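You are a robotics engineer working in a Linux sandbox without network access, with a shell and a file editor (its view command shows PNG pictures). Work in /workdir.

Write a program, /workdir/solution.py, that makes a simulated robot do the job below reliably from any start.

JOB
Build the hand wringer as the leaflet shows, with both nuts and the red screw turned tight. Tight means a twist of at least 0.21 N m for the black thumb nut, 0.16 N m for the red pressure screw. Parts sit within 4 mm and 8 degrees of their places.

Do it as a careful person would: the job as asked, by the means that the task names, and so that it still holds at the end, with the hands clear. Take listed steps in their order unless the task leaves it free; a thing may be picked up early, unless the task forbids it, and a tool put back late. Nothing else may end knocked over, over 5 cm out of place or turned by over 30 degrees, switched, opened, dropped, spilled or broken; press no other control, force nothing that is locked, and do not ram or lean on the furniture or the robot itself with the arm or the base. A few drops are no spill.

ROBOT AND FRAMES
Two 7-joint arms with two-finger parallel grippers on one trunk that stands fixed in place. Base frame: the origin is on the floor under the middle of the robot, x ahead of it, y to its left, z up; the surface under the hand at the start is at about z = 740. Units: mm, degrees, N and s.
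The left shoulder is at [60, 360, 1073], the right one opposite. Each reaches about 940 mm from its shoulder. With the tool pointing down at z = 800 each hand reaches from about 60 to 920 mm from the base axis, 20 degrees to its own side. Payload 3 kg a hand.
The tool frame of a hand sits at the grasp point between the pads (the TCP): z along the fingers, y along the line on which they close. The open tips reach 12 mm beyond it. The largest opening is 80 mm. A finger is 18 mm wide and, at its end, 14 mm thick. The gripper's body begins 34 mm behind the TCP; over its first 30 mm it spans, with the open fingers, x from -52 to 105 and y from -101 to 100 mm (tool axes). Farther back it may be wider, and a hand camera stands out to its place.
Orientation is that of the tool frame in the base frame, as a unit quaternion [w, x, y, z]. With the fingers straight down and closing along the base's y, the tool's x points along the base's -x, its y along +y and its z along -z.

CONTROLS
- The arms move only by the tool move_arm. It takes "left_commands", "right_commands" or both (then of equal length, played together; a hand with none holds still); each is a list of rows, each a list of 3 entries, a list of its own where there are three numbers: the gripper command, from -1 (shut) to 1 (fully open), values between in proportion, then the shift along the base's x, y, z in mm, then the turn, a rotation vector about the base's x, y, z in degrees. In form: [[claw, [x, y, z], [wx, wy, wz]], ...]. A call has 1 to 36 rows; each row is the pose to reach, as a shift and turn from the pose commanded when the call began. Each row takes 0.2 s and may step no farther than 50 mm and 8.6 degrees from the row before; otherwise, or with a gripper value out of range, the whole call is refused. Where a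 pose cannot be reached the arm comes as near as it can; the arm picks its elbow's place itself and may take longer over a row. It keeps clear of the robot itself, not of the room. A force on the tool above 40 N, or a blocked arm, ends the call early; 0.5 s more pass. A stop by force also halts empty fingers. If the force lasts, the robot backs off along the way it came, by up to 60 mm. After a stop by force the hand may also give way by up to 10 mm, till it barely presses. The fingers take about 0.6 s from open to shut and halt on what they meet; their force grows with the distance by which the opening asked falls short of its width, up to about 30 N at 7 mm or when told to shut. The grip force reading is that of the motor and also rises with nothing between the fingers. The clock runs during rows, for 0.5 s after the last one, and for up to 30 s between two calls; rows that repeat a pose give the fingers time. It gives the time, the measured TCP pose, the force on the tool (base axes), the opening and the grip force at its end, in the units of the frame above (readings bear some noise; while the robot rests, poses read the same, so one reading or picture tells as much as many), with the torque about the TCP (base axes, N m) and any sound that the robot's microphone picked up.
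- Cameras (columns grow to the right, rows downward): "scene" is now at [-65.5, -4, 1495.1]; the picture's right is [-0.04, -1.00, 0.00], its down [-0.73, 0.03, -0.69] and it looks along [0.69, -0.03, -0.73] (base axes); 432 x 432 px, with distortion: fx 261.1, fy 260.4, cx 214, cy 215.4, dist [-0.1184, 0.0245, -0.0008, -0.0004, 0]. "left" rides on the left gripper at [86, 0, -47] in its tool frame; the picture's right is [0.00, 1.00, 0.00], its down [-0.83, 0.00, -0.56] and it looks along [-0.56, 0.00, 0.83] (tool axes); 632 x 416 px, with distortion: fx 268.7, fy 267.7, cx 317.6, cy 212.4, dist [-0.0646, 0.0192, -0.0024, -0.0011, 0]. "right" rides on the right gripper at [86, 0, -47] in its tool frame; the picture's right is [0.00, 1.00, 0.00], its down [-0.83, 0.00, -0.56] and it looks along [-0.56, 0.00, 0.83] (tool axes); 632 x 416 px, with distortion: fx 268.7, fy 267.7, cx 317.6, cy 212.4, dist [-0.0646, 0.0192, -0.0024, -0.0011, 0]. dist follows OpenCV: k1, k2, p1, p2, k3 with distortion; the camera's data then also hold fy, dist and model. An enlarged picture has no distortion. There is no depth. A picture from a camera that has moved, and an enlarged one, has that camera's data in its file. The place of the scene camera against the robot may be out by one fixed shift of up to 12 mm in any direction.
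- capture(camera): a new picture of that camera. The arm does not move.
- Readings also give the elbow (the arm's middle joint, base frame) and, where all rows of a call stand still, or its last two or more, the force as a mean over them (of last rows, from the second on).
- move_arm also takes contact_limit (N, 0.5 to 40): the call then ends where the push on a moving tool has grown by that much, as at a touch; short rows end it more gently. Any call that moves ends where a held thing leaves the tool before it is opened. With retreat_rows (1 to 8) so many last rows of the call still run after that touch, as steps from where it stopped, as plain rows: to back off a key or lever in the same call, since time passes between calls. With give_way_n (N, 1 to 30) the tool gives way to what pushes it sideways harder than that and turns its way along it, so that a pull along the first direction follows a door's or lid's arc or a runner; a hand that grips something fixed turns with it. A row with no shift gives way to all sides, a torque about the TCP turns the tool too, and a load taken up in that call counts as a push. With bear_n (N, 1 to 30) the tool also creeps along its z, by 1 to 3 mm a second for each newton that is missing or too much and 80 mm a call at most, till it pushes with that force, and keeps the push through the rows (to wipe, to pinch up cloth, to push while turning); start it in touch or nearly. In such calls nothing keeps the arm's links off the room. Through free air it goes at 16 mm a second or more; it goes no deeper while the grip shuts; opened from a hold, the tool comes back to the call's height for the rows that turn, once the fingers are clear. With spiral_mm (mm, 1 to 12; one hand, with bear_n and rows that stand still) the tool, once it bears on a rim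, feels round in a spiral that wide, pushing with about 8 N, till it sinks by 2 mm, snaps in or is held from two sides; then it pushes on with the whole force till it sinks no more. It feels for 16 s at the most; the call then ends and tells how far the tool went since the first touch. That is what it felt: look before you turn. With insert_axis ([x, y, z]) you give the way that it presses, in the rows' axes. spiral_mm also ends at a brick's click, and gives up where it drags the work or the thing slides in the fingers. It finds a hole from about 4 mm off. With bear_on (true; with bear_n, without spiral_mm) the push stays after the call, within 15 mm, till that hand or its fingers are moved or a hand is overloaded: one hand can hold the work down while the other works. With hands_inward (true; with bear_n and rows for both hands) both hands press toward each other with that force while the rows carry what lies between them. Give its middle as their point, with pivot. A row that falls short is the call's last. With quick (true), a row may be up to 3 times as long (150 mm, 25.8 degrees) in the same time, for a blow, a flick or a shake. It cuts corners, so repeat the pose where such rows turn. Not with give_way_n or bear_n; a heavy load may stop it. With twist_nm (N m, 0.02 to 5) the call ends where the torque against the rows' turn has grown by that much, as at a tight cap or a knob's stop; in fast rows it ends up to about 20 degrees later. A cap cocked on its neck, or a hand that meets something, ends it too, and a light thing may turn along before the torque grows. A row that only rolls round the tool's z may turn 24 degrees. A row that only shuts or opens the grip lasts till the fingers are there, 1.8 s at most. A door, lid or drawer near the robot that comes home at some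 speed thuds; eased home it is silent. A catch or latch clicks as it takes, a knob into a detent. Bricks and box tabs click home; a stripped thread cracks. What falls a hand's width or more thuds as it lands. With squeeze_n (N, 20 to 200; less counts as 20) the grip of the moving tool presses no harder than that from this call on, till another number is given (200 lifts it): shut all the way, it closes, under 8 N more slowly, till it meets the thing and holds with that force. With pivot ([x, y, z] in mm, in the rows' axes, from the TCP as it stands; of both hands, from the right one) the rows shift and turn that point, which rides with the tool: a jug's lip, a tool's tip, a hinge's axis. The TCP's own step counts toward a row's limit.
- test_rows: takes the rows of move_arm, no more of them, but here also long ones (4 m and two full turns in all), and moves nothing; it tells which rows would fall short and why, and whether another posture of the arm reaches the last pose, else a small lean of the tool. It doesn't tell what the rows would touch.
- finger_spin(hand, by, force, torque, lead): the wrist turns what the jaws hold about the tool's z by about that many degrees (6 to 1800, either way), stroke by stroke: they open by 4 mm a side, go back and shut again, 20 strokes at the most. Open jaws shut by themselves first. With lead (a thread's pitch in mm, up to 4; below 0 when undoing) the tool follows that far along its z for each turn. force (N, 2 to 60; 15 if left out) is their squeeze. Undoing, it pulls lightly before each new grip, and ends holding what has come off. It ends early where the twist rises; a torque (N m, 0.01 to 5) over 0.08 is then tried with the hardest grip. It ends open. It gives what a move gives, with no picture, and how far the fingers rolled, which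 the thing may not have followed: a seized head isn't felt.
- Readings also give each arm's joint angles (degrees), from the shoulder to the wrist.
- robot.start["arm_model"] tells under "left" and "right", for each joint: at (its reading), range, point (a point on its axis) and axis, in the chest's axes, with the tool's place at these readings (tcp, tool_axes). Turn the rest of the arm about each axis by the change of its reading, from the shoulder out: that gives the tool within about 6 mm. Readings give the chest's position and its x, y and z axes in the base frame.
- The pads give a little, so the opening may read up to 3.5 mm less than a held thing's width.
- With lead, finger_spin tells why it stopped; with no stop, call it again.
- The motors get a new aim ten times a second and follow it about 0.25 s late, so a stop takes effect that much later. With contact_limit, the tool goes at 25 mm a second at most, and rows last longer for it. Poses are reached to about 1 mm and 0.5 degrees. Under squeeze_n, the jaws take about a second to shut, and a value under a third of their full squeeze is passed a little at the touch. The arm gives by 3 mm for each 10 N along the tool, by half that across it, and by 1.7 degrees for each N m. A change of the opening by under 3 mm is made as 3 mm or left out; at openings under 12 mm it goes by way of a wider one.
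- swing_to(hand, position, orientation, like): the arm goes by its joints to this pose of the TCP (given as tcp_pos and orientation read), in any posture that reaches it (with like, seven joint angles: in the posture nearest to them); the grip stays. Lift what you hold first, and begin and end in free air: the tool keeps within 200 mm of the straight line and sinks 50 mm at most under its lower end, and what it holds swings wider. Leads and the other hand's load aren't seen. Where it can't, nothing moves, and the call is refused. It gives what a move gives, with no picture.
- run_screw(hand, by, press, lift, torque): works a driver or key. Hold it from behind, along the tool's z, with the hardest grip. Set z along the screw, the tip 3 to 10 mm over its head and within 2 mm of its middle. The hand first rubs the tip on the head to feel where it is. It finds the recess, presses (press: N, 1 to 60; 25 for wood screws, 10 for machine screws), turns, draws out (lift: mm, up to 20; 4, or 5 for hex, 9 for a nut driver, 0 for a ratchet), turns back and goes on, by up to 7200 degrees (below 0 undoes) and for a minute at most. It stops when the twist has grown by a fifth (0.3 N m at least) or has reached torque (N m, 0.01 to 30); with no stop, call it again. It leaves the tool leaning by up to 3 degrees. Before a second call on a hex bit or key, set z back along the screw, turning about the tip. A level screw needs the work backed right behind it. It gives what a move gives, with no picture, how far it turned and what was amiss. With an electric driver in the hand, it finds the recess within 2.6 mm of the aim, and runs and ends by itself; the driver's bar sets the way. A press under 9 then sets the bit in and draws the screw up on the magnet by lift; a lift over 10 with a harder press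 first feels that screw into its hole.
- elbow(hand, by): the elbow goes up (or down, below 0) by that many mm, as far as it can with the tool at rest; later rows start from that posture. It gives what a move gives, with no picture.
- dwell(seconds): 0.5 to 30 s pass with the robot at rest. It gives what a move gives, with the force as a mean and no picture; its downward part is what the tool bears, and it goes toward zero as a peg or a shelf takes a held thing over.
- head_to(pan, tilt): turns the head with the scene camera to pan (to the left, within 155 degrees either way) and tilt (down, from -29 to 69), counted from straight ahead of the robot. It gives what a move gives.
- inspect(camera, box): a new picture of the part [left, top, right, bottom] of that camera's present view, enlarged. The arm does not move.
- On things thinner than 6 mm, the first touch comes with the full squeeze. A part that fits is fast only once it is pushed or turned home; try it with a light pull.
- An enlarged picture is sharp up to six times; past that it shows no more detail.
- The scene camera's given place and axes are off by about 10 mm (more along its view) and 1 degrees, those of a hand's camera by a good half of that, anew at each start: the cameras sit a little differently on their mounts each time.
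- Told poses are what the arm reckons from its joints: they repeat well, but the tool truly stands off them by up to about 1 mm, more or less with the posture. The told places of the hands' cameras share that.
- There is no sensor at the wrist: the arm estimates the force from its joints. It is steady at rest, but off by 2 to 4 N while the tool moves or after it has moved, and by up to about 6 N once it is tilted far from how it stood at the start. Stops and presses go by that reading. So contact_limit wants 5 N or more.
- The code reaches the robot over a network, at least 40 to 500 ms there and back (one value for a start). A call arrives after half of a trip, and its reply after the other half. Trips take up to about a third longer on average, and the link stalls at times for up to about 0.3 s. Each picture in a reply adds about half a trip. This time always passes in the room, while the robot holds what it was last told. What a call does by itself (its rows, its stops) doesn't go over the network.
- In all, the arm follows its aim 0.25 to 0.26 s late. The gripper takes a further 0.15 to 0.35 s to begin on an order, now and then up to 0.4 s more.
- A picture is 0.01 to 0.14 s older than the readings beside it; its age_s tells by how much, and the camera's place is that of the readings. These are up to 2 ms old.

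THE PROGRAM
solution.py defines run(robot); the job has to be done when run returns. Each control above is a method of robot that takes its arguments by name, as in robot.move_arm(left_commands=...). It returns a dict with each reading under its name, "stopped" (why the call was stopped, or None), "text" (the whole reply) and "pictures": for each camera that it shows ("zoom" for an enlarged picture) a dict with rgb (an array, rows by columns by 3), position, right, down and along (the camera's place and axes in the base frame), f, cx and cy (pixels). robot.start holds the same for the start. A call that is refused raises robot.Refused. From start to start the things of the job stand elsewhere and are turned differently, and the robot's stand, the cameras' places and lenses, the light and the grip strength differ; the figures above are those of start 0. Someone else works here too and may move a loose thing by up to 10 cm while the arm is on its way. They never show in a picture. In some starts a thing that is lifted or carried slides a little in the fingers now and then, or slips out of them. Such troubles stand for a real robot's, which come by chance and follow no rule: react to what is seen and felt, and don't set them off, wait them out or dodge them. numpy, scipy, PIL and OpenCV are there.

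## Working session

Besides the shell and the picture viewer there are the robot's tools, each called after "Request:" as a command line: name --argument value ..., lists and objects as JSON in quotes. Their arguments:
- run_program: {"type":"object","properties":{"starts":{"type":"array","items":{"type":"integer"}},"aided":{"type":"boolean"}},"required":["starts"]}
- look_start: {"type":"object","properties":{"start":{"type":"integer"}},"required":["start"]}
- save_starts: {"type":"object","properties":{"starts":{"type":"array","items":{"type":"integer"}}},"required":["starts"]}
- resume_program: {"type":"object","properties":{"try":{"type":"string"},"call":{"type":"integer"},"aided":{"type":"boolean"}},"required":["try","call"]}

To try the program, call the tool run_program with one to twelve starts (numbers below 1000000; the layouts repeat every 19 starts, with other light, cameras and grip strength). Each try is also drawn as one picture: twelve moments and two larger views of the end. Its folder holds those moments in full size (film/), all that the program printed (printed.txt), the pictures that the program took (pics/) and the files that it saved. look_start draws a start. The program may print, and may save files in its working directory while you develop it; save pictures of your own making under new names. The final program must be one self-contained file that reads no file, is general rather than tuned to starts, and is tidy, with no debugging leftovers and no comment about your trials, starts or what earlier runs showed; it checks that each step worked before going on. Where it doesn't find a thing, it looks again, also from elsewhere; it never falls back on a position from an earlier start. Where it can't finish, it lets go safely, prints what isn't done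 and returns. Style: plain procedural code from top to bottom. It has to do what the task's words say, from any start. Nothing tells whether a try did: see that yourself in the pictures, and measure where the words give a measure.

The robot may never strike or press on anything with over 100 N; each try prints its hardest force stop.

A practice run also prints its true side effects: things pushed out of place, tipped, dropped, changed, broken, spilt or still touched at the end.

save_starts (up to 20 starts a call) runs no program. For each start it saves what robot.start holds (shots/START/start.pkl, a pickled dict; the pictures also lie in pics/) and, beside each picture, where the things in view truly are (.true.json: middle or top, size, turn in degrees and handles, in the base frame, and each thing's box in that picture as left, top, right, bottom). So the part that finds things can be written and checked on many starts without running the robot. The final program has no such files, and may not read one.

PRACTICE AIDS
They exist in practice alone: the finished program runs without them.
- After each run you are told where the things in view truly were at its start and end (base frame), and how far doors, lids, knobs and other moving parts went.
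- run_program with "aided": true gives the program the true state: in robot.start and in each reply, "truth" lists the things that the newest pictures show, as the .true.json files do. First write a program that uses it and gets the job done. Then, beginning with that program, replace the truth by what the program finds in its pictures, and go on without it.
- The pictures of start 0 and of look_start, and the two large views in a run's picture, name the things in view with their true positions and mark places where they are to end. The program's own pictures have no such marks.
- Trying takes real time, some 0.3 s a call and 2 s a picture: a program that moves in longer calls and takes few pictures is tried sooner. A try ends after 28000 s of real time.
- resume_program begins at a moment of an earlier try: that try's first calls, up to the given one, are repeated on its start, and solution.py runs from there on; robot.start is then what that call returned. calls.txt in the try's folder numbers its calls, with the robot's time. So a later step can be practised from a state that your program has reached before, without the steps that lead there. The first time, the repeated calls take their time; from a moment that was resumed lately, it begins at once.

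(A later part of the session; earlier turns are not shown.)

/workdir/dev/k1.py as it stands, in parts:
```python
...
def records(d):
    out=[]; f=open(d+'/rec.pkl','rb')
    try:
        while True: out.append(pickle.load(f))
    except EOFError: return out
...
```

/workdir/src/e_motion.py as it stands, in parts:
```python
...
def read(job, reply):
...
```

View /tmp/a.png

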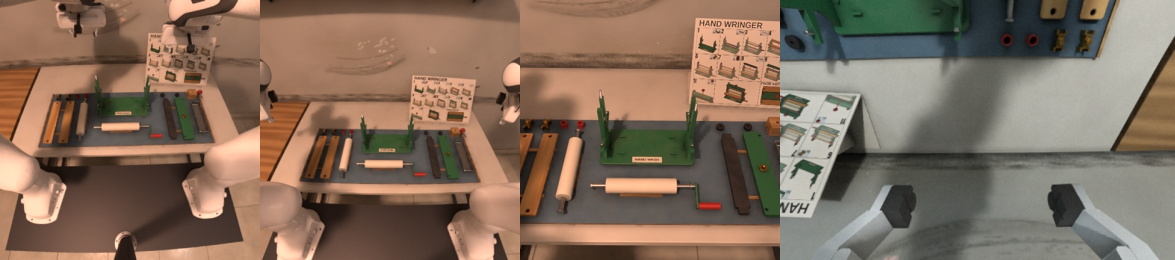

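Request:
run_program --starts '[200,201,202,203,204,205,206,207,208,209,210,216]'

```text
start 200: the program ran to its end; ended at 3602 s after 1440 calls; force stops 0; side effects: none; picture: runs/024_start200/film.png
truly, at the start (base frame, mm): drip gutter middle [475.0, -485.0, 761.0], turned 0.0 degrees; crank roller middle [394.0, -72.0, 765.0], turned -90.0 degrees; plain roller middle [475.0, 176.0, 770.0], turned 0.0 degrees; bearing block middle [653.0, 375.0, 764.0], turned -77.0 degrees; red spring middle [650.0, 230.0, 761.0], turned -90.0 degrees; apron board middle [470.0, 265.0, 759.0], turned 0.0 degrees; bearing block middle [650.0, 290.0, 764.0], turned -90.0 degrees; red spring middle [650.0, 175.0, 761.0], turned -90.0 degrees; apron board middle [470.0, 347.0, 759.0], turned 0.0 degrees; black pressure beam middle [422.0, -307.0, 761.0], turned 174.0 degrees; green top bar middle [475.0, -392.0, 766.0], turned 0.0 degrees; black thumb nut middle [657.0, -392.0, 756.0], turned -34.0 degrees; black thumb nut middle [655.0, -283.0, 756.0], turned 93.0 degrees; red pressure screw middle [645.0, -480.0, 784.0], turned -90.0 degrees; screw holder middle [645.0, -480.0, 769.0], turned -90.0 degrees; wringer frame middle [565.0, -50.0, 860.0], turned -90.0 degrees
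truly, at the end (base frame, mm): drip gutter middle [564.0, -50.0, 772.0], turned 90.0 degrees; crank roller middle [568.0, -88.0, 806.0], turned -90.0 degrees; plain roller middle [565.0, -49.0, 869.0], turned -90.0 degrees; bearing block middle [563.0, 78.0, 889.0], turned 90.0 degrees; red spring middle [563.0, -178.0, 906.0], turned -84.0 degrees; apron board middle [502.0, -51.0, 838.0], turned -89.0 degrees; bearing block middle [564.0, -178.0, 889.0], turned -90.0 degrees; red spring middle [562.0, 79.0, 906.0], turned -118.0 degrees; apron board middle [625.0, -50.0, 838.0], turned -90.0 degrees; black pressure beam middle [563.0, -50.0, 925.0], turned -90.0 degrees; green top bar middle [564.0, -50.0, 956.0], turned 90.0 degrees; black thumb nut middle [586.0, 78.0, 968.0], turned 14.0 degrees; black thumb nut middle [542.0, -178.0, 968.0], turned 148.0 degrees; red pressure screw middle [645.0, -480.0, 784.0], turned -90.0 degrees; wringer frame middle [564.0, -50.0, 860.0], turned -90.0 degrees; blue work board middle [500.0, -70.0, 747.0], turned -90.0 degrees
ob, arm, arm.width + 14)
    ~~~~~~~~~~~^^^^^^^^^^^^^^^^^^^^^^^^^^
  File "solution.py", line 742, in set_fingers
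    drive(job, arm, [arm.tool], squeeze_n=150)
    ~~~~~^^^^^^^^^^^^^^^^^^^^^^^^^^^^^^^^^^^^^
  File "solution.py", line 721, in drive
    reply = order(job, 'move_arm', **{arm.name + '_commands': rows}, **options)
  File "solution.py", line 709, in order
    reply = getattr(job.robot, control)(**arguments)
  File "solution.py", line 1567, in f
    if _J.get('t',0)>3600: raise RuntimeError('time cap')
                           ^^^^^^^^^^^^^^^^^^^^^^^^^^^^^^
RuntimeError: time cap

start 201: the program ran to its end; ended at 1911 s after 873 calls; force stops 0; side effects: none; picture: runs/024_start201/film.png
truly, at the start (base frame, mm): drip gutter middle [475.0, -385.0, 761.0], turned 0.0 degrees; crank roller middle [394.0, 28.0, 765.0], turned -90.0 degrees; plain roller middle [475.0, 276.0, 770.0], turned 0.0 degrees; bearing block middle [679.0, 467.0, 764.0], turned -113.0 degrees; red spring middle [650.0, 330.0, 761.0], turned -90.0 degrees; apron board middle [470.0, 365.0, 759.0], turned 0.0 degrees; bearing block middle [650.0, 390.0, 764.0], turned -90.0 degrees; red spring middle [650.0, 275.0, 761.0], turned -90.0 degrees; apron board middle [470.0, 447.0, 759.0], turned 0.0 degrees; black pressure beam middle [475.0, -210.0, 761.0], turned 0.0 degrees; green top bar middle [475.0, -292.0, 766.0], turned 0.0 degrees; black thumb nut middle [653.0, -269.0, 756.0], turned -91.0 degrees; black thumb nut middle [649.0, -315.0, 756.0], turned 174.0 degrees; red pressure screw middle [621.0, -351.0, 769.0], turned 22.0 degrees; wringer leaflet middle [824.0, -251.0, 873.0], turned -91.0 degrees; screw holder middle [645.0, -380.0, 769.0], turned -90.0 degrees
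truly, at the end (base frame, mm): drip gutter middle [564.0, 50.0, 772.0], turned 90.0 degrees; crank roller middle [568.0, 12.0, 805.0], turned -90.0 degrees; plain roller middle [564.0, 50.0, 869.0], turned 90.0 degrees; bearing block middle [565.0, 177.0, 889.0], turned 90.0 degrees; red spring middle [565.0, -78.0, 906.0], turned -95.0 degrees; apron board middle [503.0, 50.0, 838.0], turned -90.0 degrees; bearing block middle [565.0, -78.0, 889.0], turned -90.0 degrees; red spring middle [565.0, 178.0, 906.0], turned 64.0 degrees; apron board middle [627.0, 49.0, 838.0], turned -90.0 degrees; black pressure beam middle [566.0, 50.0, 925.0], turned 90.0 degrees; green top bar middle [565.0, 50.0, 956.0], turned 90.0 degrees; black thumb nut middle [542.0, -78.0, 968.0], turned -42.0 degrees; black thumb nut middle [588.0, 178.0, 968.0], turned -140.0 degrees; red pressure screw middle [565.0, 50.0, 964.0], turned -14.0 degrees; screw holder middle [645.0, -380.0, 769.0], turned -90.0 degrees
The wringer is built.

start 202: the program ran to its end; ended at 2167 s after 964 calls; force stops 0; side effects: none; picture: runs/024_start202/film.png
truly, at the start (base frame, mm): drip gutter middle [425.0, -485.0, 761.0], turned 0.0 degrees; crank roller middle [344.0, -72.0, 765.0], turned -90.0 degrees; plain roller middle [425.0, 176.0, 770.0], turned 0.0 degrees; bearing block middle [600.0, 350.0, 764.0], turned -90.0 degrees; red spring middle [600.0, 230.0, 761.0], turned -90.0 degrees; apron board middle [420.0, 265.0, 759.0], turned 0.0 degrees; bearing block middle [600.0, 290.0, 764.0], turned -90.0 degrees; red spring middle [600.0, 175.0, 761.0], turned -90.0 degrees; apron board middle [420.0, 347.0, 759.0], turned 0.0 degrees; black pressure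 beam middle [425.0, -310.0, 761.0], turned 0.0 degrees; green top bar middle [425.0, -392.0, 766.0], turned 0.0 degrees; black thumb nut middle [603.0, -275.0, 756.0], turned -9.0 degrees; black thumb nut middle [607.0, -418.0, 756.0], turned 175.0 degrees; red pressure screw middle [595.0, -480.0, 784.0], turned -90.0 degrees; screw holder middle [595.0, -480.0, 769.0], turned -90.0 degrees; wringer leaflet middle [768.0, -352.0, 873.0], turned -94.0 degrees
truly, at the end (base frame, mm): drip gutter middle [514.0, -50.0, 772.0], turned 90.0 degrees; crank roller middle [515.0, -88.0, 805.0], turned -90.0 degrees; plain roller middle [516.0, -50.0, 869.0], turned 90.0 degrees; bearing block middle [515.0, 78.0, 890.0], turned 90.0 degrees; red spring middle [514.0, -178.0, 907.0], turned -72.0 degrees; apron board middle [577.0, -50.0, 838.0], turned -90.0 degrees; bearing block middle [515.0, -178.0, 890.0], turned -90.0 degrees; red spring middle [516.0, 79.0, 907.0], turned -124.0 degrees; apron board middle [453.0, -50.0, 838.0], turned -90.0 degrees; black pressure beam middle [515.0, -50.0, 925.0], turned 90.0 degrees; green top bar middle [514.0, -51.0, 956.0], turned 90.0 degrees; black thumb nut middle [492.0, -178.0, 968.0], turned 161.0 degrees; black thumb nut middle [537.0, 78.0, 968.0], turned -72.0 degrees; red pressure screw middle [514.0, -51.0, 964.0], turned 60.0 degrees; screw holder middle [595.0, -480.0, 769.0], turned -90.0 degrees
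The wringer is built.

start 203: the program ran to its end; ended at 1831 s after 765 calls; force stops 0; side effects: none; picture: runs/024_start203/film.png
truly, at the start (base frame, mm): drip gutter middle [425.0, -485.0, 761.0], turned 0.0 degrees; crank roller middle [344.0, -72.0, 765.0], turned -90.0 degrees; plain roller middle [425.0, 176.0, 770.0], turned 0.0 degrees; bearing block middle [600.0, 350.0, 764.0], turned -90.0 degrees; red spring middle [600.0, 230.0, 761.0], turned -90.0 degrees; apron board middle [420.0, 265.0, 759.0], turned 0.0 degrees; bearing block middle [600.0, 290.0, 764.0], turned -90.0 degrees; red spring middle [600.0, 175.0, 761.0], turned -90.0 degrees; apron board middle [420.0, 347.0, 759.0], turned 0.0 degrees; black pressure beam middle [425.0, -310.0, 761.0], turned 0.0 degrees; green top bar middle [425.0, -392.0, 766.0], turned 0.0 degrees; black thumb nut middle [607.0, -261.0, 756.0], turned -64.0 degrees; black thumb nut middle [600.0, -390.0, 756.0], turned -90.0 degrees; red pressure screw middle [595.0, -480.0, 784.0], turned -90.0 degrees; wringer frame middle [515.0, -50.0, 860.0], turned -90.0 degrees; blue work board middle [450.0, -70.0, 747.0], turned -90.0 degrees
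truly, at the end (base frame, mm): drip gutter middle [514.0, -51.0, 772.0], turned 90.0 degrees; crank roller middle [516.0, -87.0, 805.0], turned -90.0 degrees; plain roller middle [514.0, -49.0, 869.0], turned 90.0 degrees; bearing block middle [516.0, 78.0, 889.0], turned 90.0 degrees; red spring middle [517.0, 78.0, 906.0], turned 105.0 degrees; apron board middle [452.0, -51.0, 838.0], turned -90.0 degrees; bearing block middle [516.0, -178.0, 890.0], turned -90.0 degrees; red spring middle [515.0, -178.0, 907.0], turned 57.0 degrees; apron board middle [577.0, -51.0, 838.0], turned -90.0 degrees; black pressure beam middle [515.0, -49.0, 925.0], turned 90.0 degrees; green top bar middle [516.0, -51.0, 956.0], turned 90.0 degrees; black thumb nut middle [537.0, 78.0, 968.0], turned -178.0 degrees; black thumb nut middle [492.0, -178.0, 968.0], turned -39.0 degrees; red pressure screw middle [516.0, -51.0, 964.0], turned 0.0 degrees; screw holder middle [595.0, -480.0, 769.0], turned -90.0 degrees
The wringer is built.

start 204: the program ran to its end; ended at 2242 s after 945 calls; force stops 0; side effects: none; picture: runs/024_start204/film.png
truly, at the start (base frame, mm): drip gutter middle [525.0, -435.0, 761.0], turned 0.0 degrees; crank roller middle [444.0, -22.0, 765.0], turned -90.0 degrees; plain roller middle [525.0, 226.0, 770.0], turned 0.0 degrees; bearing block middle [751.0, 442.0, 758.0], turned 169.0 degrees; red spring middle [690.0, 419.0, 761.0], turned 163.0 degrees; apron board middle [520.0, 315.0, 759.0], turned 0.0 degrees; bearing block middle [700.0, 340.0, 764.0], turned -90.0 degrees; red spring middle [700.0, 225.0, 761.0], turned -90.0 degrees; apron board middle [520.0, 397.0, 759.0], turned 0.0 degrees; black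 pressure beam middle [480.0, -254.0, 761.0], turned -178.0 degrees; green top bar middle [525.0, -342.0, 766.0], turned 0.0 degrees; black thumb nut middle [700.0, -280.0, 756.0], turned -90.0 degrees; black thumb nut middle [700.0, -340.0, 756.0], turned -90.0 degrees; red pressure screw middle [669.0, -539.0, 753.0], turned -8.0 degrees; wringer frame middle [615.0, 0.0, 860.0], turned -90.0 degrees; screw holder middle [695.0, -430.0, 769.0], turned -90.0 degrees
truly, at the end (base frame, mm): drip gutter middle [613.0, -1.0, 772.0], turned 90.0 degrees; crank roller middle [615.0, -39.0, 805.0], turned -90.0 degrees; plain roller middle [616.0, 0.0, 869.0], turned 90.0 degrees; bearing block middle [615.0, 128.0, 889.0], turned 90.0 degrees; red spring middle [614.0, -129.0, 906.0], turned 156.0 degrees; apron board middle [553.0, 0.0, 838.0], turned -90.0 degrees; bearing block middle [615.0, -129.0, 889.0], turned -90.0 degrees; red spring middle [615.0, 127.0, 906.0], turned 102.0 degrees; apron board middle [676.0, -2.0, 838.0], turned -90.0 degrees; black pressure beam middle [615.0, 0.0, 925.0], turned -90.0 degrees; green top bar middle [614.0, -1.0, 956.0], turned 90.0 degrees; black thumb nut middle [592.0, -128.0, 968.0], turned 105.0 degrees; black thumb nut middle [637.0, 128.0, 968.0], turned -120.0 degrees; red pressure screw middle [614.0, -1.0, 964.0], turned 146.0 degrees; screw holder middle [695.0, -430.0, 769.0], turned -90.0 degrees
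The wringer is built.

start 205: the program ran to its end; ended at 2404 s after 974 calls; force stops 0; side effects: none; picture: runs/024_start205/film.png
truly, at the start (base frame, mm): drip gutter middle [425.0, -435.0, 761.0], turned 0.0 degrees; crank roller middle [344.0, -22.0, 765.0], turned -90.0 degrees; plain roller middle [425.0, 226.0, 770.0], turned 0.0 degrees; bearing block middle [600.0, 400.0, 764.0], turned -90.0 degrees; red spring middle [600.0, 280.0, 761.0], turned -90.0 degrees; apron board middle [420.0, 315.0, 759.0], turned 0.0 degrees; bearing block middle [600.0, 340.0, 764.0], turned -90.0 degrees; red spring middle [600.0, 225.0, 761.0], turned -90.0 degrees; apron board middle [420.0, 397.0, 759.0], turned 0.0 degrees; black pressure beam middle [403.0, -270.0, 761.0], turned 180.0 degrees; green top bar middle [425.0, -342.0, 766.0], turned 0.0 degrees; black thumb nut middle [543.0, -208.0, 756.0], turned 131.0 degrees; black thumb nut middle [600.0, -340.0, 756.0], turned -90.0 degrees; red pressure screw middle [581.0, -482.0, 775.0], turned 4.0 degrees; wringer leaflet middle [798.0, -260.0, 873.0], turned -89.0 degrees; screw holder middle [595.0, -430.0, 769.0], turned -90.0 degrees
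truly, at the end (base frame, mm): drip gutter middle [514.0, 1.0, 772.0], turned 90.0 degrees; crank roller middle [515.0, -35.0, 805.0], turned -90.0 degrees; plain roller middle [516.0, 2.0, 869.0], turned 90.0 degrees; bearing block middle [515.0, 128.0, 889.0], turned 90.0 degrees; red spring middle [515.0, 127.0, 906.0], turned 102.0 degrees; apron board middle [453.0, 0.0, 838.0], turned -90.0 degrees; bearing block middle [515.0, -127.0, 889.0], turned -90.0 degrees; red spring middle [515.0, -128.0, 906.0], turned 37.0 degrees; apron board middle [576.0, 1.0, 838.0], turned -90.0 degrees; black pressure beam middle [514.0, -1.0, 925.0], turned -90.0 degrees; green top bar middle [514.0, 1.0, 956.0], turned 90.0 degrees; black thumb nut middle [492.0, -128.0, 968.0], turned -82.0 degrees; black thumb nut middle [537.0, 128.0, 968.0], turned -52.0 degrees; red pressure screw middle [514.0, 1.0, 964.0], turned 59.0 degrees; screw holder middle [595.0, -429.0, 769.0], turned -91.0 degrees
The wringer is built.

start 206: the program ran to its end; ended at 1959 s after 758 calls; force stops 0; side effects: none; picture: runs/024_start206/film.png
truly, at the start (base frame, mm): drip gutter middle [425.0, -435.0, 761.0], turned 0.0 degrees; crank roller middle [344.0, -22.0, 765.0], turned -90.0 degrees; plain roller middle [425.0, 226.0, 770.0], turned 0.0 degrees; bearing block middle [600.0, 400.0, 764.0], turned -90.0 degrees; red spring middle [600.0, 280.0, 761.0], turned -90.0 degrees; apron board middle [420.0, 315.0, 759.0], turned 0.0 degrees; bearing block middle [600.0, 340.0, 764.0], turned -90.0 degrees; red spring middle [600.0, 225.0, 761.0], turned -90.0 degrees; apron board middle [420.0, 397.0, 759.0], turned 0.0 degrees; black pressure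 beam middle [425.0, -260.0, 761.0], turned 0.0 degrees; green top bar middle [425.0, -342.0, 766.0], turned 0.0 degrees; black thumb nut middle [599.0, -291.0, 756.0], turned -105.0 degrees; black thumb nut middle [600.0, -340.0, 756.0], turned -90.0 degrees; red pressure screw middle [582.0, -462.0, 769.0], turned 83.0 degrees; screw holder middle [595.0, -430.0, 769.0], turned -90.0 degrees; wringer frame middle [515.0, 0.0, 860.0], turned -90.0 degrees
truly, at the end (base frame, mm): drip gutter middle [515.0, -1.0, 772.0], turned 90.0 degrees; crank roller middle [515.0, -37.0, 805.0], turned -90.0 degrees; plain roller middle [516.0, 0.0, 869.0], turned 90.0 degrees; bearing block middle [515.0, 128.0, 889.0], turned 90.0 degrees; red spring middle [513.0, -129.0, 906.0], turned -71.0 degrees; apron board middle [453.0, 0.0, 838.0], turned -90.0 degrees; bearing block middle [515.0, -128.0, 889.0], turned -90.0 degrees; red spring middle [515.0, 128.0, 906.0], turned -144.0 degrees; apron board middle [577.0, 0.0, 838.0], turned -89.0 degrees; black pressure beam middle [515.0, 0.0, 925.0], turned 90.0 degrees; green top bar middle [515.0, 0.0, 956.0], turned 90.0 degrees; black thumb nut middle [493.0, -128.0, 968.0], turned -95.0 degrees; black thumb nut middle [538.0, 128.0, 968.0], turned -54.0 degrees; red pressure screw middle [515.0, 0.0, 964.0], turned 57.0 degrees; screw holder middle [595.0, -430.0, 769.0], turned -90.0 degrees
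The wringer is built.

start 207: the program ran to its end; ended at 2341 s after 920 calls; force stops 0; side effects: none; picture: runs/024_start207/film.png
truly, at the start (base frame, mm): drip gutter middle [575.0, -385.0, 761.0], turned 0.0 degrees; crank roller middle [494.0, 28.0, 765.0], turned -90.0 degrees; plain roller middle [575.0, 276.0, 770.0], turned 0.0 degrees; bearing block middle [750.0, 450.0, 764.0], turned -90.0 degrees; red spring middle [750.0, 330.0, 761.0], turned -90.0 degrees; apron board middle [570.0, 365.0, 759.0], turned 0.0 degrees; bearing block middle [750.0, 390.0, 764.0], turned -90.0 degrees; red spring middle [750.0, 275.0, 761.0], turned -90.0 degrees; apron board middle [570.0, 447.0, 759.0], turned 0.0 degrees; black pressure beam middle [575.0, -210.0, 761.0], turned 0.0 degrees; green top bar middle [575.0, -292.0, 766.0], turned 0.0 degrees; black thumb nut middle [764.0, -187.0, 756.0], turned -96.0 degrees; black thumb nut middle [751.0, -242.0, 756.0], turned -55.0 degrees; red pressure screw middle [745.0, -380.0, 784.0], turned -90.0 degrees; wringer frame middle [665.0, 50.0, 860.0], turned -90.0 degrees; blue work board middle [600.0, 30.0, 747.0], turned -90.0 degrees
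truly, at the end (base frame, mm): drip gutter middle [665.0, 50.0, 772.0], turned 90.0 degrees; crank roller middle [665.0, 12.0, 805.0], turned -90.0 degrees; plain roller middle [664.0, 49.0, 869.0], turned 90.0 degrees; bearing block middle [665.0, 179.0, 889.0], turned 90.0 degrees; red spring middle [666.0, -78.0, 906.0], turned -90.0 degrees; apron board middle [603.0, 50.0, 838.0], turned -90.0 degrees; bearing block middle [665.0, -78.0, 889.0], turned -90.0 degrees; red spring middle [667.0, 179.0, 906.0], turned 72.0 degrees; apron board middle [727.0, 50.0, 838.0], turned -90.0 degrees; black pressure beam middle [666.0, 51.0, 925.0], turned 90.0 degrees; green top bar middle [664.0, 50.0, 956.0], turned 90.0 degrees; black thumb nut middle [643.0, -78.0, 968.0], turned 168.0 degrees; black thumb nut middle [688.0, 178.0, 968.0], turned 41.0 degrees; red pressure screw middle [664.0, 50.0, 964.0], turned -4.0 degrees
The wringer is built.

start 208: the program ran to its end; ended at 184 s after 71 calls; force stops 0; side effects: wringer gutter is still touched; picture: runs/024_start208/film.png
truly, at the start (base frame, mm): drip gutter middle [475.0, -385.0, 761.0], turned 0.0 degrees; crank roller middle [394.0, 28.0, 765.0], turned -90.0 degrees; plain roller middle [475.0, 276.0, 770.0], turned 0.0 degrees; bearing block middle [671.0, 468.0, 764.0], turned 43.0 degrees; red spring middle [650.0, 330.0, 761.0], turned -90.0 degrees; apron board middle [470.0, 365.0, 759.0], turned 0.0 degrees; bearing block middle [650.0, 390.0, 764.0], turned -90.0 degrees; red spring middle [650.0, 275.0, 761.0], turned -90.0 degrees; apron board middle [470.0, 447.0, 759.0], turned 0.0 degrees; black pressure beam middle [409.0, -214.0, 761.0], turned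 177.0 degrees; green top bar middle [475.0, -292.0, 766.0], turned 0.0 degrees; black thumb nut middle [650.0, -230.0, 756.0], turned -90.0 degrees; black thumb nut middle [648.0, -181.0, 756.0], turned -28.0 degrees; red pressure screw middle [639.0, -424.0, 773.0], turned 90.0 degrees; wringer frame middle [565.0, 50.0, 860.0], turned -90.0 degrees; screw holder middle [645.0, -379.0, 769.0], turned -89.0 degrees
truly, at the end (base frame, mm): drip gutter middle [623.0, 197.0, 1029.0], turned 89.0 degrees; crank roller middle [394.0, 28.0, 765.0], turned -90.0 degrees; plain roller middle [475.0, 276.0, 770.0], turned 0.0 degrees; bearing block middle [671.0, 468.0, 764.0], turned 43.0 degrees; red spring middle [650.0, 330.0, 761.0], turned -90.0 degrees; apron board middle [470.0, 365.0, 759.0], turned 0.0 degrees; bearing block middle [650.0, 390.0, 764.0], turned -90.0 degrees; red spring middle [650.0, 275.0, 761.0], turned -90.0 degrees; apron board middle [470.0, 447.0, 759.0], turned 0.0 degrees; black pressure beam middle [409.0, -214.0, 761.0], turned 177.0 degrees; green top bar middle [475.0, -292.0, 766.0], turned 0.0 degrees; black thumb nut middle [650.0, -230.0, 756.0], turned -90.0 degrees; wringer frame middle [565.0, 50.0, 860.0], turned -90.0 degrees; blue work board middle [500.0, 30.0, 747.0], turned -90.0 degrees
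Stopped: there is no room to put the drip gutter down
Not done: drip gutter, crank roller, apron board, apron board, plain roller, bearing block, bearing block, red spring, red spring, pressure beam, top bar, thumb nut, thumb nut, pressure screw

start 209: the program ran to its end; ended at 2383 s after 1046 calls; force stops 0; side effects: none; picture: runs/024_start209/film.png
truly, at the start (base frame, mm): drip gutter middle [425.0, -435.0, 761.0], turned 0.0 degrees; crank roller middle [344.0, -22.0, 765.0], turned -90.0 degrees; plain roller middle [425.0, 226.0, 770.0], turned 0.0 degrees; bearing block middle [602.0, 416.0, 764.0], turned 47.0 degrees; red spring middle [600.0, 280.0, 761.0], turned -90.0 degrees; apron board middle [420.0, 315.0, 759.0], turned 0.0 degrees; bearing block middle [600.0, 340.0, 764.0], turned -90.0 degrees; red spring middle [600.0, 225.0, 761.0], turned -90.0 degrees; apron board middle [420.0, 397.0, 759.0], turned 0.0 degrees; black pressure beam middle [425.0, -260.0, 761.0], turned 0.0 degrees; green top bar middle [425.0, -342.0, 766.0], turned 0.0 degrees; black thumb nut middle [602.0, -244.0, 756.0], turned 22.0 degrees; black thumb nut middle [600.0, -340.0, 756.0], turned -90.0 degrees; red pressure screw middle [595.0, -430.0, 784.0], turned -90.0 degrees; wringer frame middle [515.0, 0.0, 860.0], turned -90.0 degrees; screw holder middle [595.0, -430.0, 769.0], turned -90.0 degrees
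truly, at the end (base frame, mm): drip gutter middle [516.0, 0.0, 772.0], turned 90.0 degrees; crank roller middle [516.0, -38.0, 805.0], turned -90.0 degrees; plain roller middle [516.0, 1.0, 869.0], turned 90.0 degrees; bearing block middle [516.0, -127.0, 889.0], turned 90.0 degrees; red spring middle [516.0, -128.0, 906.0], turned -81.0 degrees; apron board middle [576.0, 0.0, 838.0], turned -90.0 degrees; bearing block middle [515.0, 128.0, 890.0], turned 90.0 degrees; red spring middle [516.0, 128.0, 907.0], turned -144.0 degrees; apron board middle [452.0, 0.0, 838.0], turned -90.0 degrees; black pressure beam middle [514.0, 0.0, 925.0], turned 90.0 degrees; green top bar middle [516.0, 0.0, 956.0], turned 90.0 degrees; black thumb nut middle [493.0, -128.0, 968.0], turned 83.0 degrees; black thumb nut middle [537.0, 128.0, 968.0], turned 67.0 degrees; red pressure screw middle [516.0, 0.0, 964.0], turned -52.0 degrees; screw holder middle [595.0, -430.0, 769.0], turned -90.0 degrees
The wringer is built.

start 210: the program ran to its end; ended at 2001 s after 858 calls; force stops 0; side effects: none; picture: runs/024_start210/film.png
truly, at the start (base frame, mm): drip gutter middle [425.0, -435.0, 761.0], turned 0.0 degrees; crank roller middle [344.0, -22.0, 765.0], turned -90.0 degrees; plain roller middle [425.0, 226.0, 770.0], turned 0.0 degrees; bearing block middle [650.0, 445.0, 758.0], turned 3.0 degrees; red spring middle [600.0, 280.0, 761.0], turned -90.0 degrees; apron board middle [420.0, 315.0, 759.0], turned 0.0 degrees; bearing block middle [600.0, 340.0, 764.0], turned -90.0 degrees; red spring middle [600.0, 225.0, 761.0], turned -90.0 degrees; apron board middle [420.0, 397.0, 759.0], turned 0.0 degrees; black pressure beam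 middle [425.0, -260.0, 761.0], turned 0.0 degrees; green top bar middle [425.0, -342.0, 766.0], turned 0.0 degrees; black thumb nut middle [600.0, -280.0, 756.0], turned -90.0 degrees; black thumb nut middle [611.0, -211.0, 756.0], turned -98.0 degrees; red pressure screw middle [595.0, -430.0, 784.0], turned -90.0 degrees; wringer frame middle [515.0, 0.0, 860.0], turned -90.0 degrees; screw holder middle [595.0, -430.0, 769.0], turned -90.0 degrees
truly, at the end (base frame, mm): drip gutter middle [515.0, 1.0, 772.0], turned 90.0 degrees; crank roller middle [516.0, -37.0, 805.0], turned -90.0 degrees; plain roller middle [516.0, 1.0, 869.0], turned -90.0 degrees; bearing block middle [515.0, 128.0, 889.0], turned 90.0 degrees; red spring middle [514.0, 129.0, 906.0], turned 108.0 degrees; apron board middle [452.0, 0.0, 838.0], turned -90.0 degrees; bearing block middle [515.0, -128.0, 889.0], turned -90.0 degrees; red spring middle [513.0, -128.0, 906.0], turned 46.0 degrees; apron board middle [577.0, 1.0, 838.0], turned -90.0 degrees; black pressure beam middle [515.0, 0.0, 925.0], turned 90.0 degrees; green top bar middle [516.0, 0.0, 956.0], turned 90.0 degrees; black thumb nut middle [493.0, -128.0, 968.0], turned 89.0 degrees; black thumb nut middle [538.0, 128.0, 968.0], turned 100.0 degrees; red pressure screw middle [516.0, 0.0, 964.0], turned -3.0 degrees; screw holder middle [595.0, -430.0, 769.0], turned -90.0 degrees
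The wringer is built.

start 216: the program ran to its end; ended at 1464 s after 665 calls; force stops 0; side effects: none; picture: runs/024_start216/film.png
truly, at the start (base frame, mm): drip gutter middle [475.0, -385.0, 761.0], turned 0.0 degrees; crank roller middle [394.0, 28.0, 765.0], turned -90.0 degrees; plain roller middle [475.0, 276.0, 770.0], turned 0.0 degrees; bearing block middle [650.0, 450.0, 764.0], turned -90.0 degrees; red spring middle [650.0, 330.0, 761.0], turned -90.0 degrees; apron board middle [470.0, 365.0, 759.0], turned 0.0 degrees; bearing block middle [650.0, 390.0, 764.0], turned -90.0 degrees; red spring middle [650.0, 275.0, 761.0], turned -90.0 degrees; apron board middle [470.0, 447.0, 759.0], turned 0.0 degrees; black pressure beam middle [475.0, -210.0, 761.0], turned 0.0 degrees; green top bar middle [475.0, -292.0, 766.0], turned 0.0 degrees; black thumb nut middle [667.0, -216.0, 756.0], turned 8.0 degrees; black thumb nut middle [660.0, -162.0, 756.0], turned 169.0 degrees; red pressure screw middle [628.0, -409.0, 769.0], turned 87.0 degrees; wringer frame middle [565.0, 50.0, 860.0], turned -90.0 degrees; blue work board middle [500.0, 30.0, 747.0], turned -90.0 degrees
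truly, at the end (base frame, mm): drip gutter middle [565.0, 50.0, 772.0], turned 90.0 degrees; crank roller middle [568.0, 12.0, 806.0], turned -90.0 degrees; plain roller middle [565.0, 49.0, 869.0], turned 90.0 degrees; bearing block middle [565.0, 178.0, 890.0], turned 90.0 degrees; red spring middle [565.0, 178.0, 907.0], turned 89.0 degrees; apron board middle [503.0, 50.0, 838.0], turned -90.0 degrees; bearing block middle [564.0, -78.0, 890.0], turned -90.0 degrees; red spring middle [564.0, -78.0, 907.0], turned -136.0 degrees; apron board middle [626.0, 49.0, 838.0], turned -90.0 degrees; black pressure beam middle [565.0, 50.0, 925.0], turned 90.0 degrees; green top bar middle [563.0, 49.0, 956.0], turned 90.0 degrees; black thumb nut middle [667.0, -216.0, 756.0], turned 8.0 degrees; black thumb nut middle [660.0, -162.0, 756.0], turned 169.0 degrees; red pressure screw middle [628.0, -409.0, 769.0], turned 87.0 degrees; screw holder middle [645.0, -380.0, 769.0], turned -90.0 degrees
Stopped: the thumb nut cannot be gripped where it lies
Not done: thumb nut, thumb nut, pressure screw
```

```bash
cd /workdir && ls runs | grep -E '^02[2-9]' | tr '\n' ' '; echo; ls -la --time-style=full-iso src/*.py solution.py | awk '{print $6,$7,$9}'; cmp solution.py runs/024_start200/solution.py && echo same; dev/S 024
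```

```text
024_start200 024_start201 024_start202 024_start203 024_start204 024_start205 024_start206 024_start207 024_start208 024_start209 024_start210 024_start216 
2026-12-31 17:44:28.175351408 solution.py
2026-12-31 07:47:59.481132910 src/a_geometry.py
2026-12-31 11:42:52.650862072 src/b_models.py
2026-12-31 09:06:45.975268929 src/c_vision.py
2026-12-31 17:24:53.405136470 src/d_search.py
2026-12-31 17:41:22.925919800 src/e_motion.py
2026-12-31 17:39:28.711625587 src/f_parts.py
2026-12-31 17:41:22.927310130 src/g_survey.py
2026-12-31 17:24:53.402838100 src/h_locate.py
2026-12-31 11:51:05.499841306 src/i_plan.py
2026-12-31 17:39:28.714096737 src/j_handle.py
same
200: gu|ro|c-2.9 bo|SLIP TF IF bo|ro|bl|bl|GF LF sp|MF sp|be|ba|F14:0.07 F18:0.04 F21:0.14 T25:0.33 nu|F18:0.19 EXC i7:0.04 10:0.04  t3602
201: gu|ro|c-0.5 bo|bo|ro|bl|bl|sp|N PD sp|GF be|ba|T7:0.35 nu|T4:0.37 nu|GF g g g c0.1 N PD T3:0.38 sc| t1911
202: SLIP SLIP TF IF gu|SLIP TF IF ro|c-1.0 bo|bo|ro|bl|bl|sp|sp|be|ba|T14:0.29 nu|T7:0.34 nu|c-2.5 T2:0.61 sc| t2166
203: gu|GF ro|c-0.4 bo|bo|ro|bl|bl|sp|sp|be|ba|T4:0.27 nu|T4:0.63 nu|g c-1.7 T3:0.92 sc| t1831
204: gu|ro|c0.3 bo|bo|ro|bl|bl|sp|N GF LF sp|be|ba|F16:0.03 T2:0.31 nu|T4:0.29 nu|GF g c2.0 T3:0.35 sc| t2241
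205: gu|ro|c0.1 bo|bo|ro|bl|bl|sp|sp|be|ba|T3:0.54 nu|IF GF T5:0.37 nu|g c-0.9 N PD T3:0.62 sc| t2403
206: gu|GF ro|c-2.8 bo|bo|ro|bl|bl|sp|sp|be|ba|T4:0.41 nu|T4:0.48 nu|g c-0.6 N PD T3:0.56 sc| t1958
207: gu|ro|c-0.5 bo|bo|ro|bl|GF LF bl|sp|N PD sp|be|ba|T5:0.3 nu|IF PD T4:0.28 nu|GF g g c3.8 T2:0.89 sc| t2340
208: IF SW TF SW TF  t184
209: SLIP gu|ro|c-3.6 GF bo|bo|SLIP TF IF GF ro|GF LF bl|bl|sp|sp|GF be|ba|T20:0.27 nu|T3:0.54 nu|g GF g g c0.3 T4:0.29 sc| t2383
210: gu|ro|c-0.5 bo|bo|ro|GF LF bl|N PD N PD bl|sp|sp|be|ba|PD T4:0.46 nu|T4:0.34 nu|g c-0.9 T3:0.88 sc| t2001
216: gu|ro|c-0.8 bo|bo|ro|GF LF bl|bl|N PD sp|sp|be|ba|N N  t1464
```

```bash
cd /workdir && X=NONE dev/F 024_start208 | tail -22 | cut -c1-230; echo; dev/F 024_start216 | tail -5 | cut -c1-230; dev/F 024_start216 | grep -E 'leaflet|stock' | cut -c1-700; for s in 200 201 202 203 204 205 206 207 209 210; do echo -n "$s: "; dev/F 024_start$s | awk '/finger_spin/{for(i=1;i<=NF;i++) if($i=="o") printf "S%d%s ", $(i+2), (NF>i+2?"!":"")} /borne/{printf "%s ",$4} /tighten/{printf "| "} END{print ""}'; done
```

```text
 30.0 #15 elbow left [29.2, -19.1, -12.5, 141.9, 6.1, 50.4, -56.4] 
 34.2 #18 survey frame
 39.1 #20 elbow left [3.1, -37.1, -19.6, 147.3, -12.7, 68.6, -68.1] 
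 62.2 #32 survey frame
 62.2 #32 calibrated [564.77 50.39 748.36 0.05 0.06 -0.05] (array([4.49, 0.61, -9. , 0.63, 0.53, 0.29]), array([0.96, 1. , 1.14])) (array([-0.35, -3.26, -9.39, -0.06, 0.35, 0.28]), array([0.95, 1. , 1.12])) 1.5
 70.0 #36 elbow right [22.9, -18.1, -21.3, 141.7, -12.4, 34.9, 10.4] 
 70.0 #37 leaflet True [162.4 -364.5 -9. 0. 0. -8.]
 70.0 #37 stock 162.6 [('drip gutt', [-91.0, -433.0, 1.0]), ('crank rol', [-150.0, 16.0, 22.0]), ('apron boa', [-96.0, 396.0, 6.0]), ('apron boa', [-96.0, 314.0, 7.0]), ('plain rol', [-90.0, 225.0, 21.0]), ('bearing b', [107.0, 41
 102.6 #39 elbow left [-7.2, -35.6, -10.7, 147.6, -6.8, 67.7, -73.4] 
 107.8 #41 elbow right [1.2, -37.0, -18.2, 147.5, -11.5, 68.4, -69.4] 
 107.8 #43 scene [4.73 14.78 -7.85 -0.24 0.3 -0.65] 0.4
 117.1 #48 look drip gutter True [-90.2 -435.2 -0.2 1.6 0.3 -90.2] 0.64 2.9
 117.1 #48 plan drip gutter right 2.0 w 56 70 pick [-90.6 -435.7 23.8 1.2 -0.8 -0.3] put [-0. 0. 35.2 0. -0. 90.] 0.3
 133.1 #53 grasp True 55.8 [-92.9 -434.8 -0.2 1.6 0.3 -89.9] 0.88
 150.2 #59 measure True [-0. 3.3 56.9 -1.1 0. -1.] in [-0.6 -4. 25. 1. -0.8 90.9] 0.87 0.4
 150.2 #59 insert False 55.8
 160.9 #62 swing_to right [46.0, -57.4, -43.1, 134.1, -35.3, 93.7, -43.1] 
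 167.5 #64 TRAVEL FAILED right [634.36 226.35 917.05 -127.79 125.78 1.45] [622.5 193. 1040.7 -126.17 127.25 1.08]
 170.0 #66 elbow left [-7.1, -35.6, -10.8, 147.6, -6.9, 67.7, -73.3] 
 177.2 #69 swing_to right [46.2, -57.4, -43.2, 134.0, -35.4, 93.9, -43.5] 
 184.3 #71 TRAVEL FAILED right [634.36 226.35 917.05 -127.79 125.78 1.45] [622.8 193.1 1040.4 -125.91 127.34 1.43]
 184.3 #71 end cpu 182.244349124

1429.4 #655 survey frame
1448.3 #662 look thumb nut True [96.5 -212.1 -0.1 -0.1 -0.3 99.2] 0.78 2.5
1448.3 #662 plan thumb nut None 3.0
1448.3 #662 plan thumb nut None 3.2
1464.3 #665 end cpu 376.982296058
 84.5 #40 leaflet True [141.4 -350. -9. -0. 0. 2.]
 84.5 #40 stock 163.1 [('drip gutt', [-91.0, -433.0, -0.0]), ('crank rol', [-150.0, 15.0, 22.0]), ('apron boa', [-95.0, 314.0, 7.0]), ('apron boa', [-95.0, 396.0, 7.0]), ('plain rol', [-90.0, 225.0, 22.0]), ('bearing b', [85.0, 338.0, -1.0]), ('bearing b', [85.0, 400.0, -1.0]), ('red sprin', [85.0, 223.0, 0.0]), ('red sprin', [85.0, 278.0, 0.0]), ('pressure ', [-90.0, -258.0, 5.0]), ('top bar', [-90.0, -340.0, 6.0]), ('thumb nut', [95.0, -210.0, -1.0]), ('thumb nut', [102.0, -265.0, -0.0]), ('pressure ', [95.0, -459.0, 21.0]), ('screw hol', [79.0, -429.0, -1.0])]
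 668.4 #313 stock 14.7 [('bearing b', [32.0, 286.0, 1.0]), ('bearing b', [85.0, 401.0, 1.0]), ('red sprin', [86.0, 224.0, 0.0]), ('red sprin', [85.0, 279.0, -0.0]), ('pressure ', [-88.0, -261.0, 5.0]), ('top bar', [-88.0, -342.0, 5.0]), ('thumb nut', [96.0, -214.0, 0.0]), ('thumb nut', [103.0, -267.0, 0.0]), ('pressure ', [96.0, -461.0, 20.0]), ('screw hol', [81.0, -430.0, -0.0])]
200: S720 0.03 S720 0.02 S675! -0.01 S2! -0.02 S2! -0.04 S17! 0.03 S17! 0.01 S17! 0.1 S16! 0.03 S18! 0.1 S17! 0.02 S18! 0.08 S18! 0.02 S21! 0.07 | S17! 0.07 S17! 0.09 S16! -0.0 S17! 0.1 S18! 0.08 S17! 0.04 S17! 0.02 S17! 0.08 S1! 0.04 S17! 0.11 S17! 0.08 S17! 0.1 S17! 0.01 S18! 0.09 S17! 0.1 S18! 0.13 0.06 S2! 0.04 | S18! 0.09 S17! -0.01 S17! 0.11 S21! -0.05 S22! 0.12 S17! 0.08 S22! 0.14 0.05 S18! 0.03 S21! 0.12 S18! 0.08 S244! -0.0 S22! 0.22 0.18 0.15 0.12 S16! 0.19 0.14 0.21 0.08 S22! 0.14 | S92! 0.07 S2! 0.06 S21! 0.23 0.24 0.18 0.11 S22! -0.05 S301! 0.21 0.16 0.33 0.02 S81! 0.06 S268! 0.25 0.2 0.19 0.26 0.21 0.2 0.2 0.19 0.19 0.09 S53! 0.13 S254! 0.21 0.33 | S720 -0.0 S720 0.01 S672! 0.09 S16! -0.0 S21! -0.03 S22! 0.12 S234! 0.16 0.02 S22! 0.14 0.15 0.04 S234! 0.24 0.12 S0! 0.2 0.21 0.21 0.05 S234! 0.19 | S2! 0.0 S21! 0.02 S16! 0.03 S21! -0.1 S71! 0.04 S1! 0.0 S17! 0.04 S2! | | 
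201: S720 0.03 S720 0.0 S672! 0.23 0.21 0.26 0.25 0.35 | S720 0.01 S720 -0.01 S687! 0.38 0.37 | S720 0.01 S671! 0.37 0.38 | 
202: S720 0.02 S720 0.0 S675! -0.02 S18! 0.12 S21! 0.11 S18! 0.2 0.2 0.19 0.2 0.26 0.14 0.23 0.24 0.29 | S720 -0.0 S720 -0.0 S675! 0.13 S17! 0.12 S23! 0.15 0.26 0.34 | S720 0.02 S675! 0.61 | 
203: S720 0.01 S720 0.0 S675! 0.34 0.27 | S720 0.01 S720 0.01 S672! 0.5 0.63 | S720 0.02 S675! 0.32 0.92 | 
204: S720 0.0 S720 -0.0 S679! 0.13 S2! 0.16 0.01 S2! 0.19 0.07 S2! 0.14 0.08 S1! 0.05 S2! 0.03 S2! 0.04 S2! -0.0 S2! 0.05 S1! 0.08 S1! 0.03 | S2! 0.39 0.31 | S720 0.01 S720 -0.08 S671! 0.34 0.29 | S720 0.01 S676! 0.3 0.35 | 
205: S720 0.02 S720 0.01 S672! 0.54 | S720 0.16 0.04 S720 0.01 S678! 0.44 0.37 | S720 0.03 S269! -0.09 S420! 0.62 | 
206: S720 -0.03 S720 -0.01 S672! 0.49 0.41 | S720 0.02 S720 0.02 S668! 0.41 0.48 | S720 0.02 S671! 0.36 0.56 | 
207: S720 0.01 S720 -0.0 S693! 0.25 0.23 0.3 | S720 -0.01 S720 0.02 S687! 0.26 0.28 | S720 -0.0 S675! 0.89 | 
209: S720 0.04 S720 -0.01 S675! 0.07 S8! 0.28 0.23 0.24 0.2 0.24 0.14 0.15 0.24 0.15 0.19 0.2 -0.04 S1! 0.11 S2! 0.26 0.25 0.26 0.27 | S720 -0.0 S720 0.0 S677! 0.54 | S720 0.13 0.02 S720 0.18 0.29 | 
210: S720 -0.01 S720 0.03 S675! 0.25 0.46 | S720 0.01 S720 -0.01 S676! 0.4 0.34 | S720 0.02 S672! 0.3 0.88 | 
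```

```bash
cd /workdir && cat > dev/m1.py <<'E'
exec(open('/workdir/dev/k1.py').read().split("if sys.argv[0]")[0])
R=records('/workdir/runs/'+sys.argv[1])
for i in range(int(sys.argv[2]),int(sys.argv[3])+1):
    name,k,r=R[i]; h=k.get('hand') or ('left' if 'left_commands' in k else 'right' if 'right_commands' in k else None)
    if h is None: continue
    rows=k.get(h+'_commands')
    print(i,r['time_s'],name[:4],(len(rows),round(rows[-1][0]*40+40),round(rows[-1][2][2])) if rows else r.get('fingers rolled'),r[h+'_tcp_pos'],r[h+'_joint angles'][6],'F',r[h+'_contact_force'],'M',r[h+'_moment'],r[h+'_opening'],r[h+'_grip_force'])
E
dev/F 024_start200 | sed -n '/DONE top bar/,$p' | head -18 | cut -c1-200; n=$(dev/F 024_start200 | grep -m1 '675.0' | sed 's/.*#\([0-9]*\) .*/\1/'); python3 dev/m1.py 024_start200 $((n-7)) $((n+28)) | sed 's/, /,/g'
```

```text
1209.8 #600 DONE top bar [0.7 0.6]
1222.3 #607 look thumb nut True [91.8 -342. 0.9 0.1 -0. -89.9] 0.72 2.6
1222.3 #607 plan thumb nut right 1.0 w 27.5 41.5 pick [91.8 -342. 15.4 -0. -0.1 45.1] put [22.3 127. 232. 0. -0. 120.] 2.3
1237.0 #613 grasp True 26.9 [92.1 -342. 0.9 -0. -0.1 45.4] 0.56
1246.9 #618 measure True [20.8 127.1 256. 1. -1.3 120.] in [0.2 -0.3 15.6 -0. 1.4 0.1] 0.88 0.3
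1249.8 #621 measure True [22.3 127.6 227.4 0.2 0.3 120.5] in [-0.8 -0.7 15.2 -0. 1.4 0.1] 0.75 0.3
1251.4 #624 measure True [22.1 127.2 226.9 0.2 0.2 120.5] in [-1.1 -0.4 15.2 0. 1.3 0.1] 0.8 0.3
1253.9 #625 move_arm right [588.0, 77.0, 980.4] F [0.6, -0.8, 0.7] o 26.6 r4 touch
1253.9 #627 measure True [21.6 128. 217.8 -0.3 -0.1 120.5] in [-1.9 -0.6 15.4 -0. 1.4 0.1] 0.82 0.3
1253.9 #627 insert True 26.6
1266.3 #634 look thumb nut True [22.7 127.7 217.6 -0.1 -0.1 120.5] 0.77 2.2
1282.0 #640 grasp True 26.6 [21. 127.6 217.6 0.1 0. -179.5] 0.86
1324.4 #641 finger_spin right [587.7, 78.0, 980.9] F [-0.3, -0.3, -0.3] o 41.6 720.0 
1336.9 #648 borne 0.03 0.08 -129.7 979.9
1378.8 #649 finger_spin right [587.3, 78.2, 978.5] F [0.4, -1.5, 0.1] o 42.0 720.0 
1391.5 #656 borne 0.02 0.09 -128.4 977.9
1440.5 #657 finger_spin right [587.4, 77.8, 975.2] F [1.1, -0.8, -0.1] o 42.7 675.0 the twist at the wrist rose to the torque asked for
1450.8 #663 borne -0.01 0.03 -128.4 977.4
650 1379.6 move (1,41,0) [587.3,78.2,978.5] 42.8 F [0.4,-1.5,0.2] M [0.15,-0.19,-0.01] 42.0 0.0
651 1384.3 move (20,41,157) [585.9,77.8,978.4] -106.6 F [1.5,-0.4,1.3] M [0.09,0.14,0.1] 42.0 0.0
652 1385.5 move (3,41,23) [585.4,79.0,977.8] -128.6 F [-0.1,0.6,-0.3] M [-0.11,-0.16,0.04] 42.0 0.0
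653 1387.3 move (1,0,0) [585.9,78.1,978.8] -128.5 F [0.2,-1.9,0.1] M [-0.02,-0.05,0.08] 26.9 25.8
654 1389.2 move (6,0,-12) [586.0,78.4,978.8] -117.1 F [1.6,-0.5,0.5] M [-0.04,0.0,-0.09] 26.9 26.2
655 1390.5 move (1,41,0) [586.0,78.4,978.8] -117.1 F [1.5,-0.6,0.2] M [-0.05,0.01,-0.11] 40.2 0.0
656 1391.5 move (2,41,12) [584.7,79.5,977.9] -128.4 F [1.5,0.4,0.3] M [0.01,-0.06,0.09] 40.2 0.0
657 1440.5 fing 675.0 [587.4,77.8,975.2] -29.5 F [1.1,-0.8,-0.1] M [0.06,0.09,0.07] 42.7 0.0
658 1441.9 move (1,41,0) [587.4,77.8,975.2] -29.5 F [1.1,-0.7,-0.3] M [0.04,0.11,0.06] 39.5 0.1
659 1445.4 move (14,41,105) [586.2,78.5,977.5] -128.0 F [0.0,-0.9,0.4] M [0.14,-0.04,-0.02] 39.5 0.1
660 1446.6 move (1,0,0) [586.1,78.2,977.3] -127.9 F [-0.4,-2.1,0.4] M [-0.13,-0.01,0.07] 27.3 26.3
661 1448.5 move (6,0,-12) [585.9,78.5,977.3] -116.5 F [0.0,-1.0,-1.3] M [0.21,-0.04,-0.01] 26.6 25.6
662 1449.8 move (1,41,0) [585.9,78.5,977.3] -116.5 F [0.5,-0.7,-1.5] M [0.03,-0.02,0.0] 40.6 0.1
663 1450.8 move (2,41,12) [586.5,78.2,977.4] -128.4 F [1.4,0.1,-0.3] M [-0.06,0.07,0.03] 40.6 0.0
664 1463.8 fing 2.0 [586.8,78.2,977.5] -112.3 F [1.0,1.0,-0.9] M [-0.08,-0.15,0.03] 42.7 0.0
665 1465.1 move (1,41,0) [586.8,78.2,977.5] -112.3 F [0.9,0.9,-0.7] M [-0.08,-0.15,0.05] 39.5 0.1
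666 1466.4 move (3,41,17) [585.2,77.9,976.3] -127.9 F [1.1,0.7,-0.2] M [0.0,0.02,0.15] 39.5 0.1
667 1467.7 move (1,0,0) [585.4,78.1,976.1] -128.1 F [0.9,1.0,-0.3] M [0.05,0.04,0.2] 27.3 26.1
668 1469.5 move (6,0,-12) [585.5,78.4,976.4] -116.8 F [0.9,1.2,0.3] M [-0.09,0.08,0.06] 26.9 26.1
669 1470.8 move (1,41,0) [585.6,78.4,976.4] -116.8 F [1.1,1.0,0.2] M [-0.01,0.04,0.08] 40.9 0.0
670 1471.9 move (2,41,12) [585.2,78.0,976.7] -127.8 F [1.1,0.3,-0.2] M [-0.05,0.18,0.07] 40.9 0.0
671 1484.8 fing 2.0 [586.3,78.3,976.5] -111.8 F [0.7,-0.9,1.0] M [0.08,-0.05,0.03] 42.7 0.1
672 1486.2 move (1,41,0) [586.4,78.3,976.5] -111.8 F [1.0,-0.9,0.8] M [0.08,-0.04,0.02] 39.5 0.0
673 1487.5 move (3,41,17) [585.1,78.5,976.3] -128.2 F [1.2,-0.6,-0.2] M [0.04,0.03,0.08] 39.5 0.0
674 1488.7 move (1,0,0) [585.1,78.1,976.4] -128.1 F [1.5,-1.9,-0.1] M [-0.04,-0.08,0.05] 27.3 25.9
675 1490.6 move (6,0,-12) [584.6,78.8,976.5] -116.8 F [-2.5,-2.7,1.1] M [-0.05,-0.09,0.02] 26.9 25.7
676 1491.8 move (1,41,0) [584.9,78.5,977.0] -116.8 F [0.6,-1.4,0.6] M [0.15,0.0,0.06] 40.9 0.1
677 1492.9 move (2,41,12) [585.5,78.0,975.5] -128.3 F [0.4,-1.2,0.2] M [0.06,0.01,0.13] 40.9 0.0
678 1506.0 fing 17.0 [585.7,78.5,976.0] -111.4 F [1.3,-0.2,0.1] M [0.09,0.02,0.1] 42.7 0.0
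679 1507.4 move (1,41,0) [585.7,78.5,976.0] -111.4 F [1.5,-0.4,0.2] M [0.11,0.02,0.1] 39.5 0.0
680 1508.8 move (3,41,18) [585.4,77.7,976.7] -127.7 F [2.1,-0.9,0.1] M [0.11,0.11,0.02] 39.5 0.2
681 1510.1 move (1,0,0) [585.3,78.1,976.7] -127.6 F [0.8,-3.0,0.0] M [0.27,0.09,0.01] 27.3 26.1
682 1511.9 move (6,0,-12) [585.6,78.6,976.7] -116.5 F [1.8,0.6,0.3] M [0.05,-0.02,0.14] 26.9 25.5
683 1513.2 move (1,41,0) [585.6,78.5,976.7] -116.5 F [1.5,-0.1,0.1] M [0.14,-0.01,0.11] 40.9 0.0
684 1514.2 move (2,41,12) [585.1,77.4,976.9] -128.1 F [1.1,-0.8,0.9] M [-0.02,-0.05,0.14] 40.9 0.1
685 1527.1 fing 17.0 [585.5,78.8,977.1] -110.2 F [0.5,0.3,0.1] M [0.03,-0.07,0.02] 42.7 0.1
```

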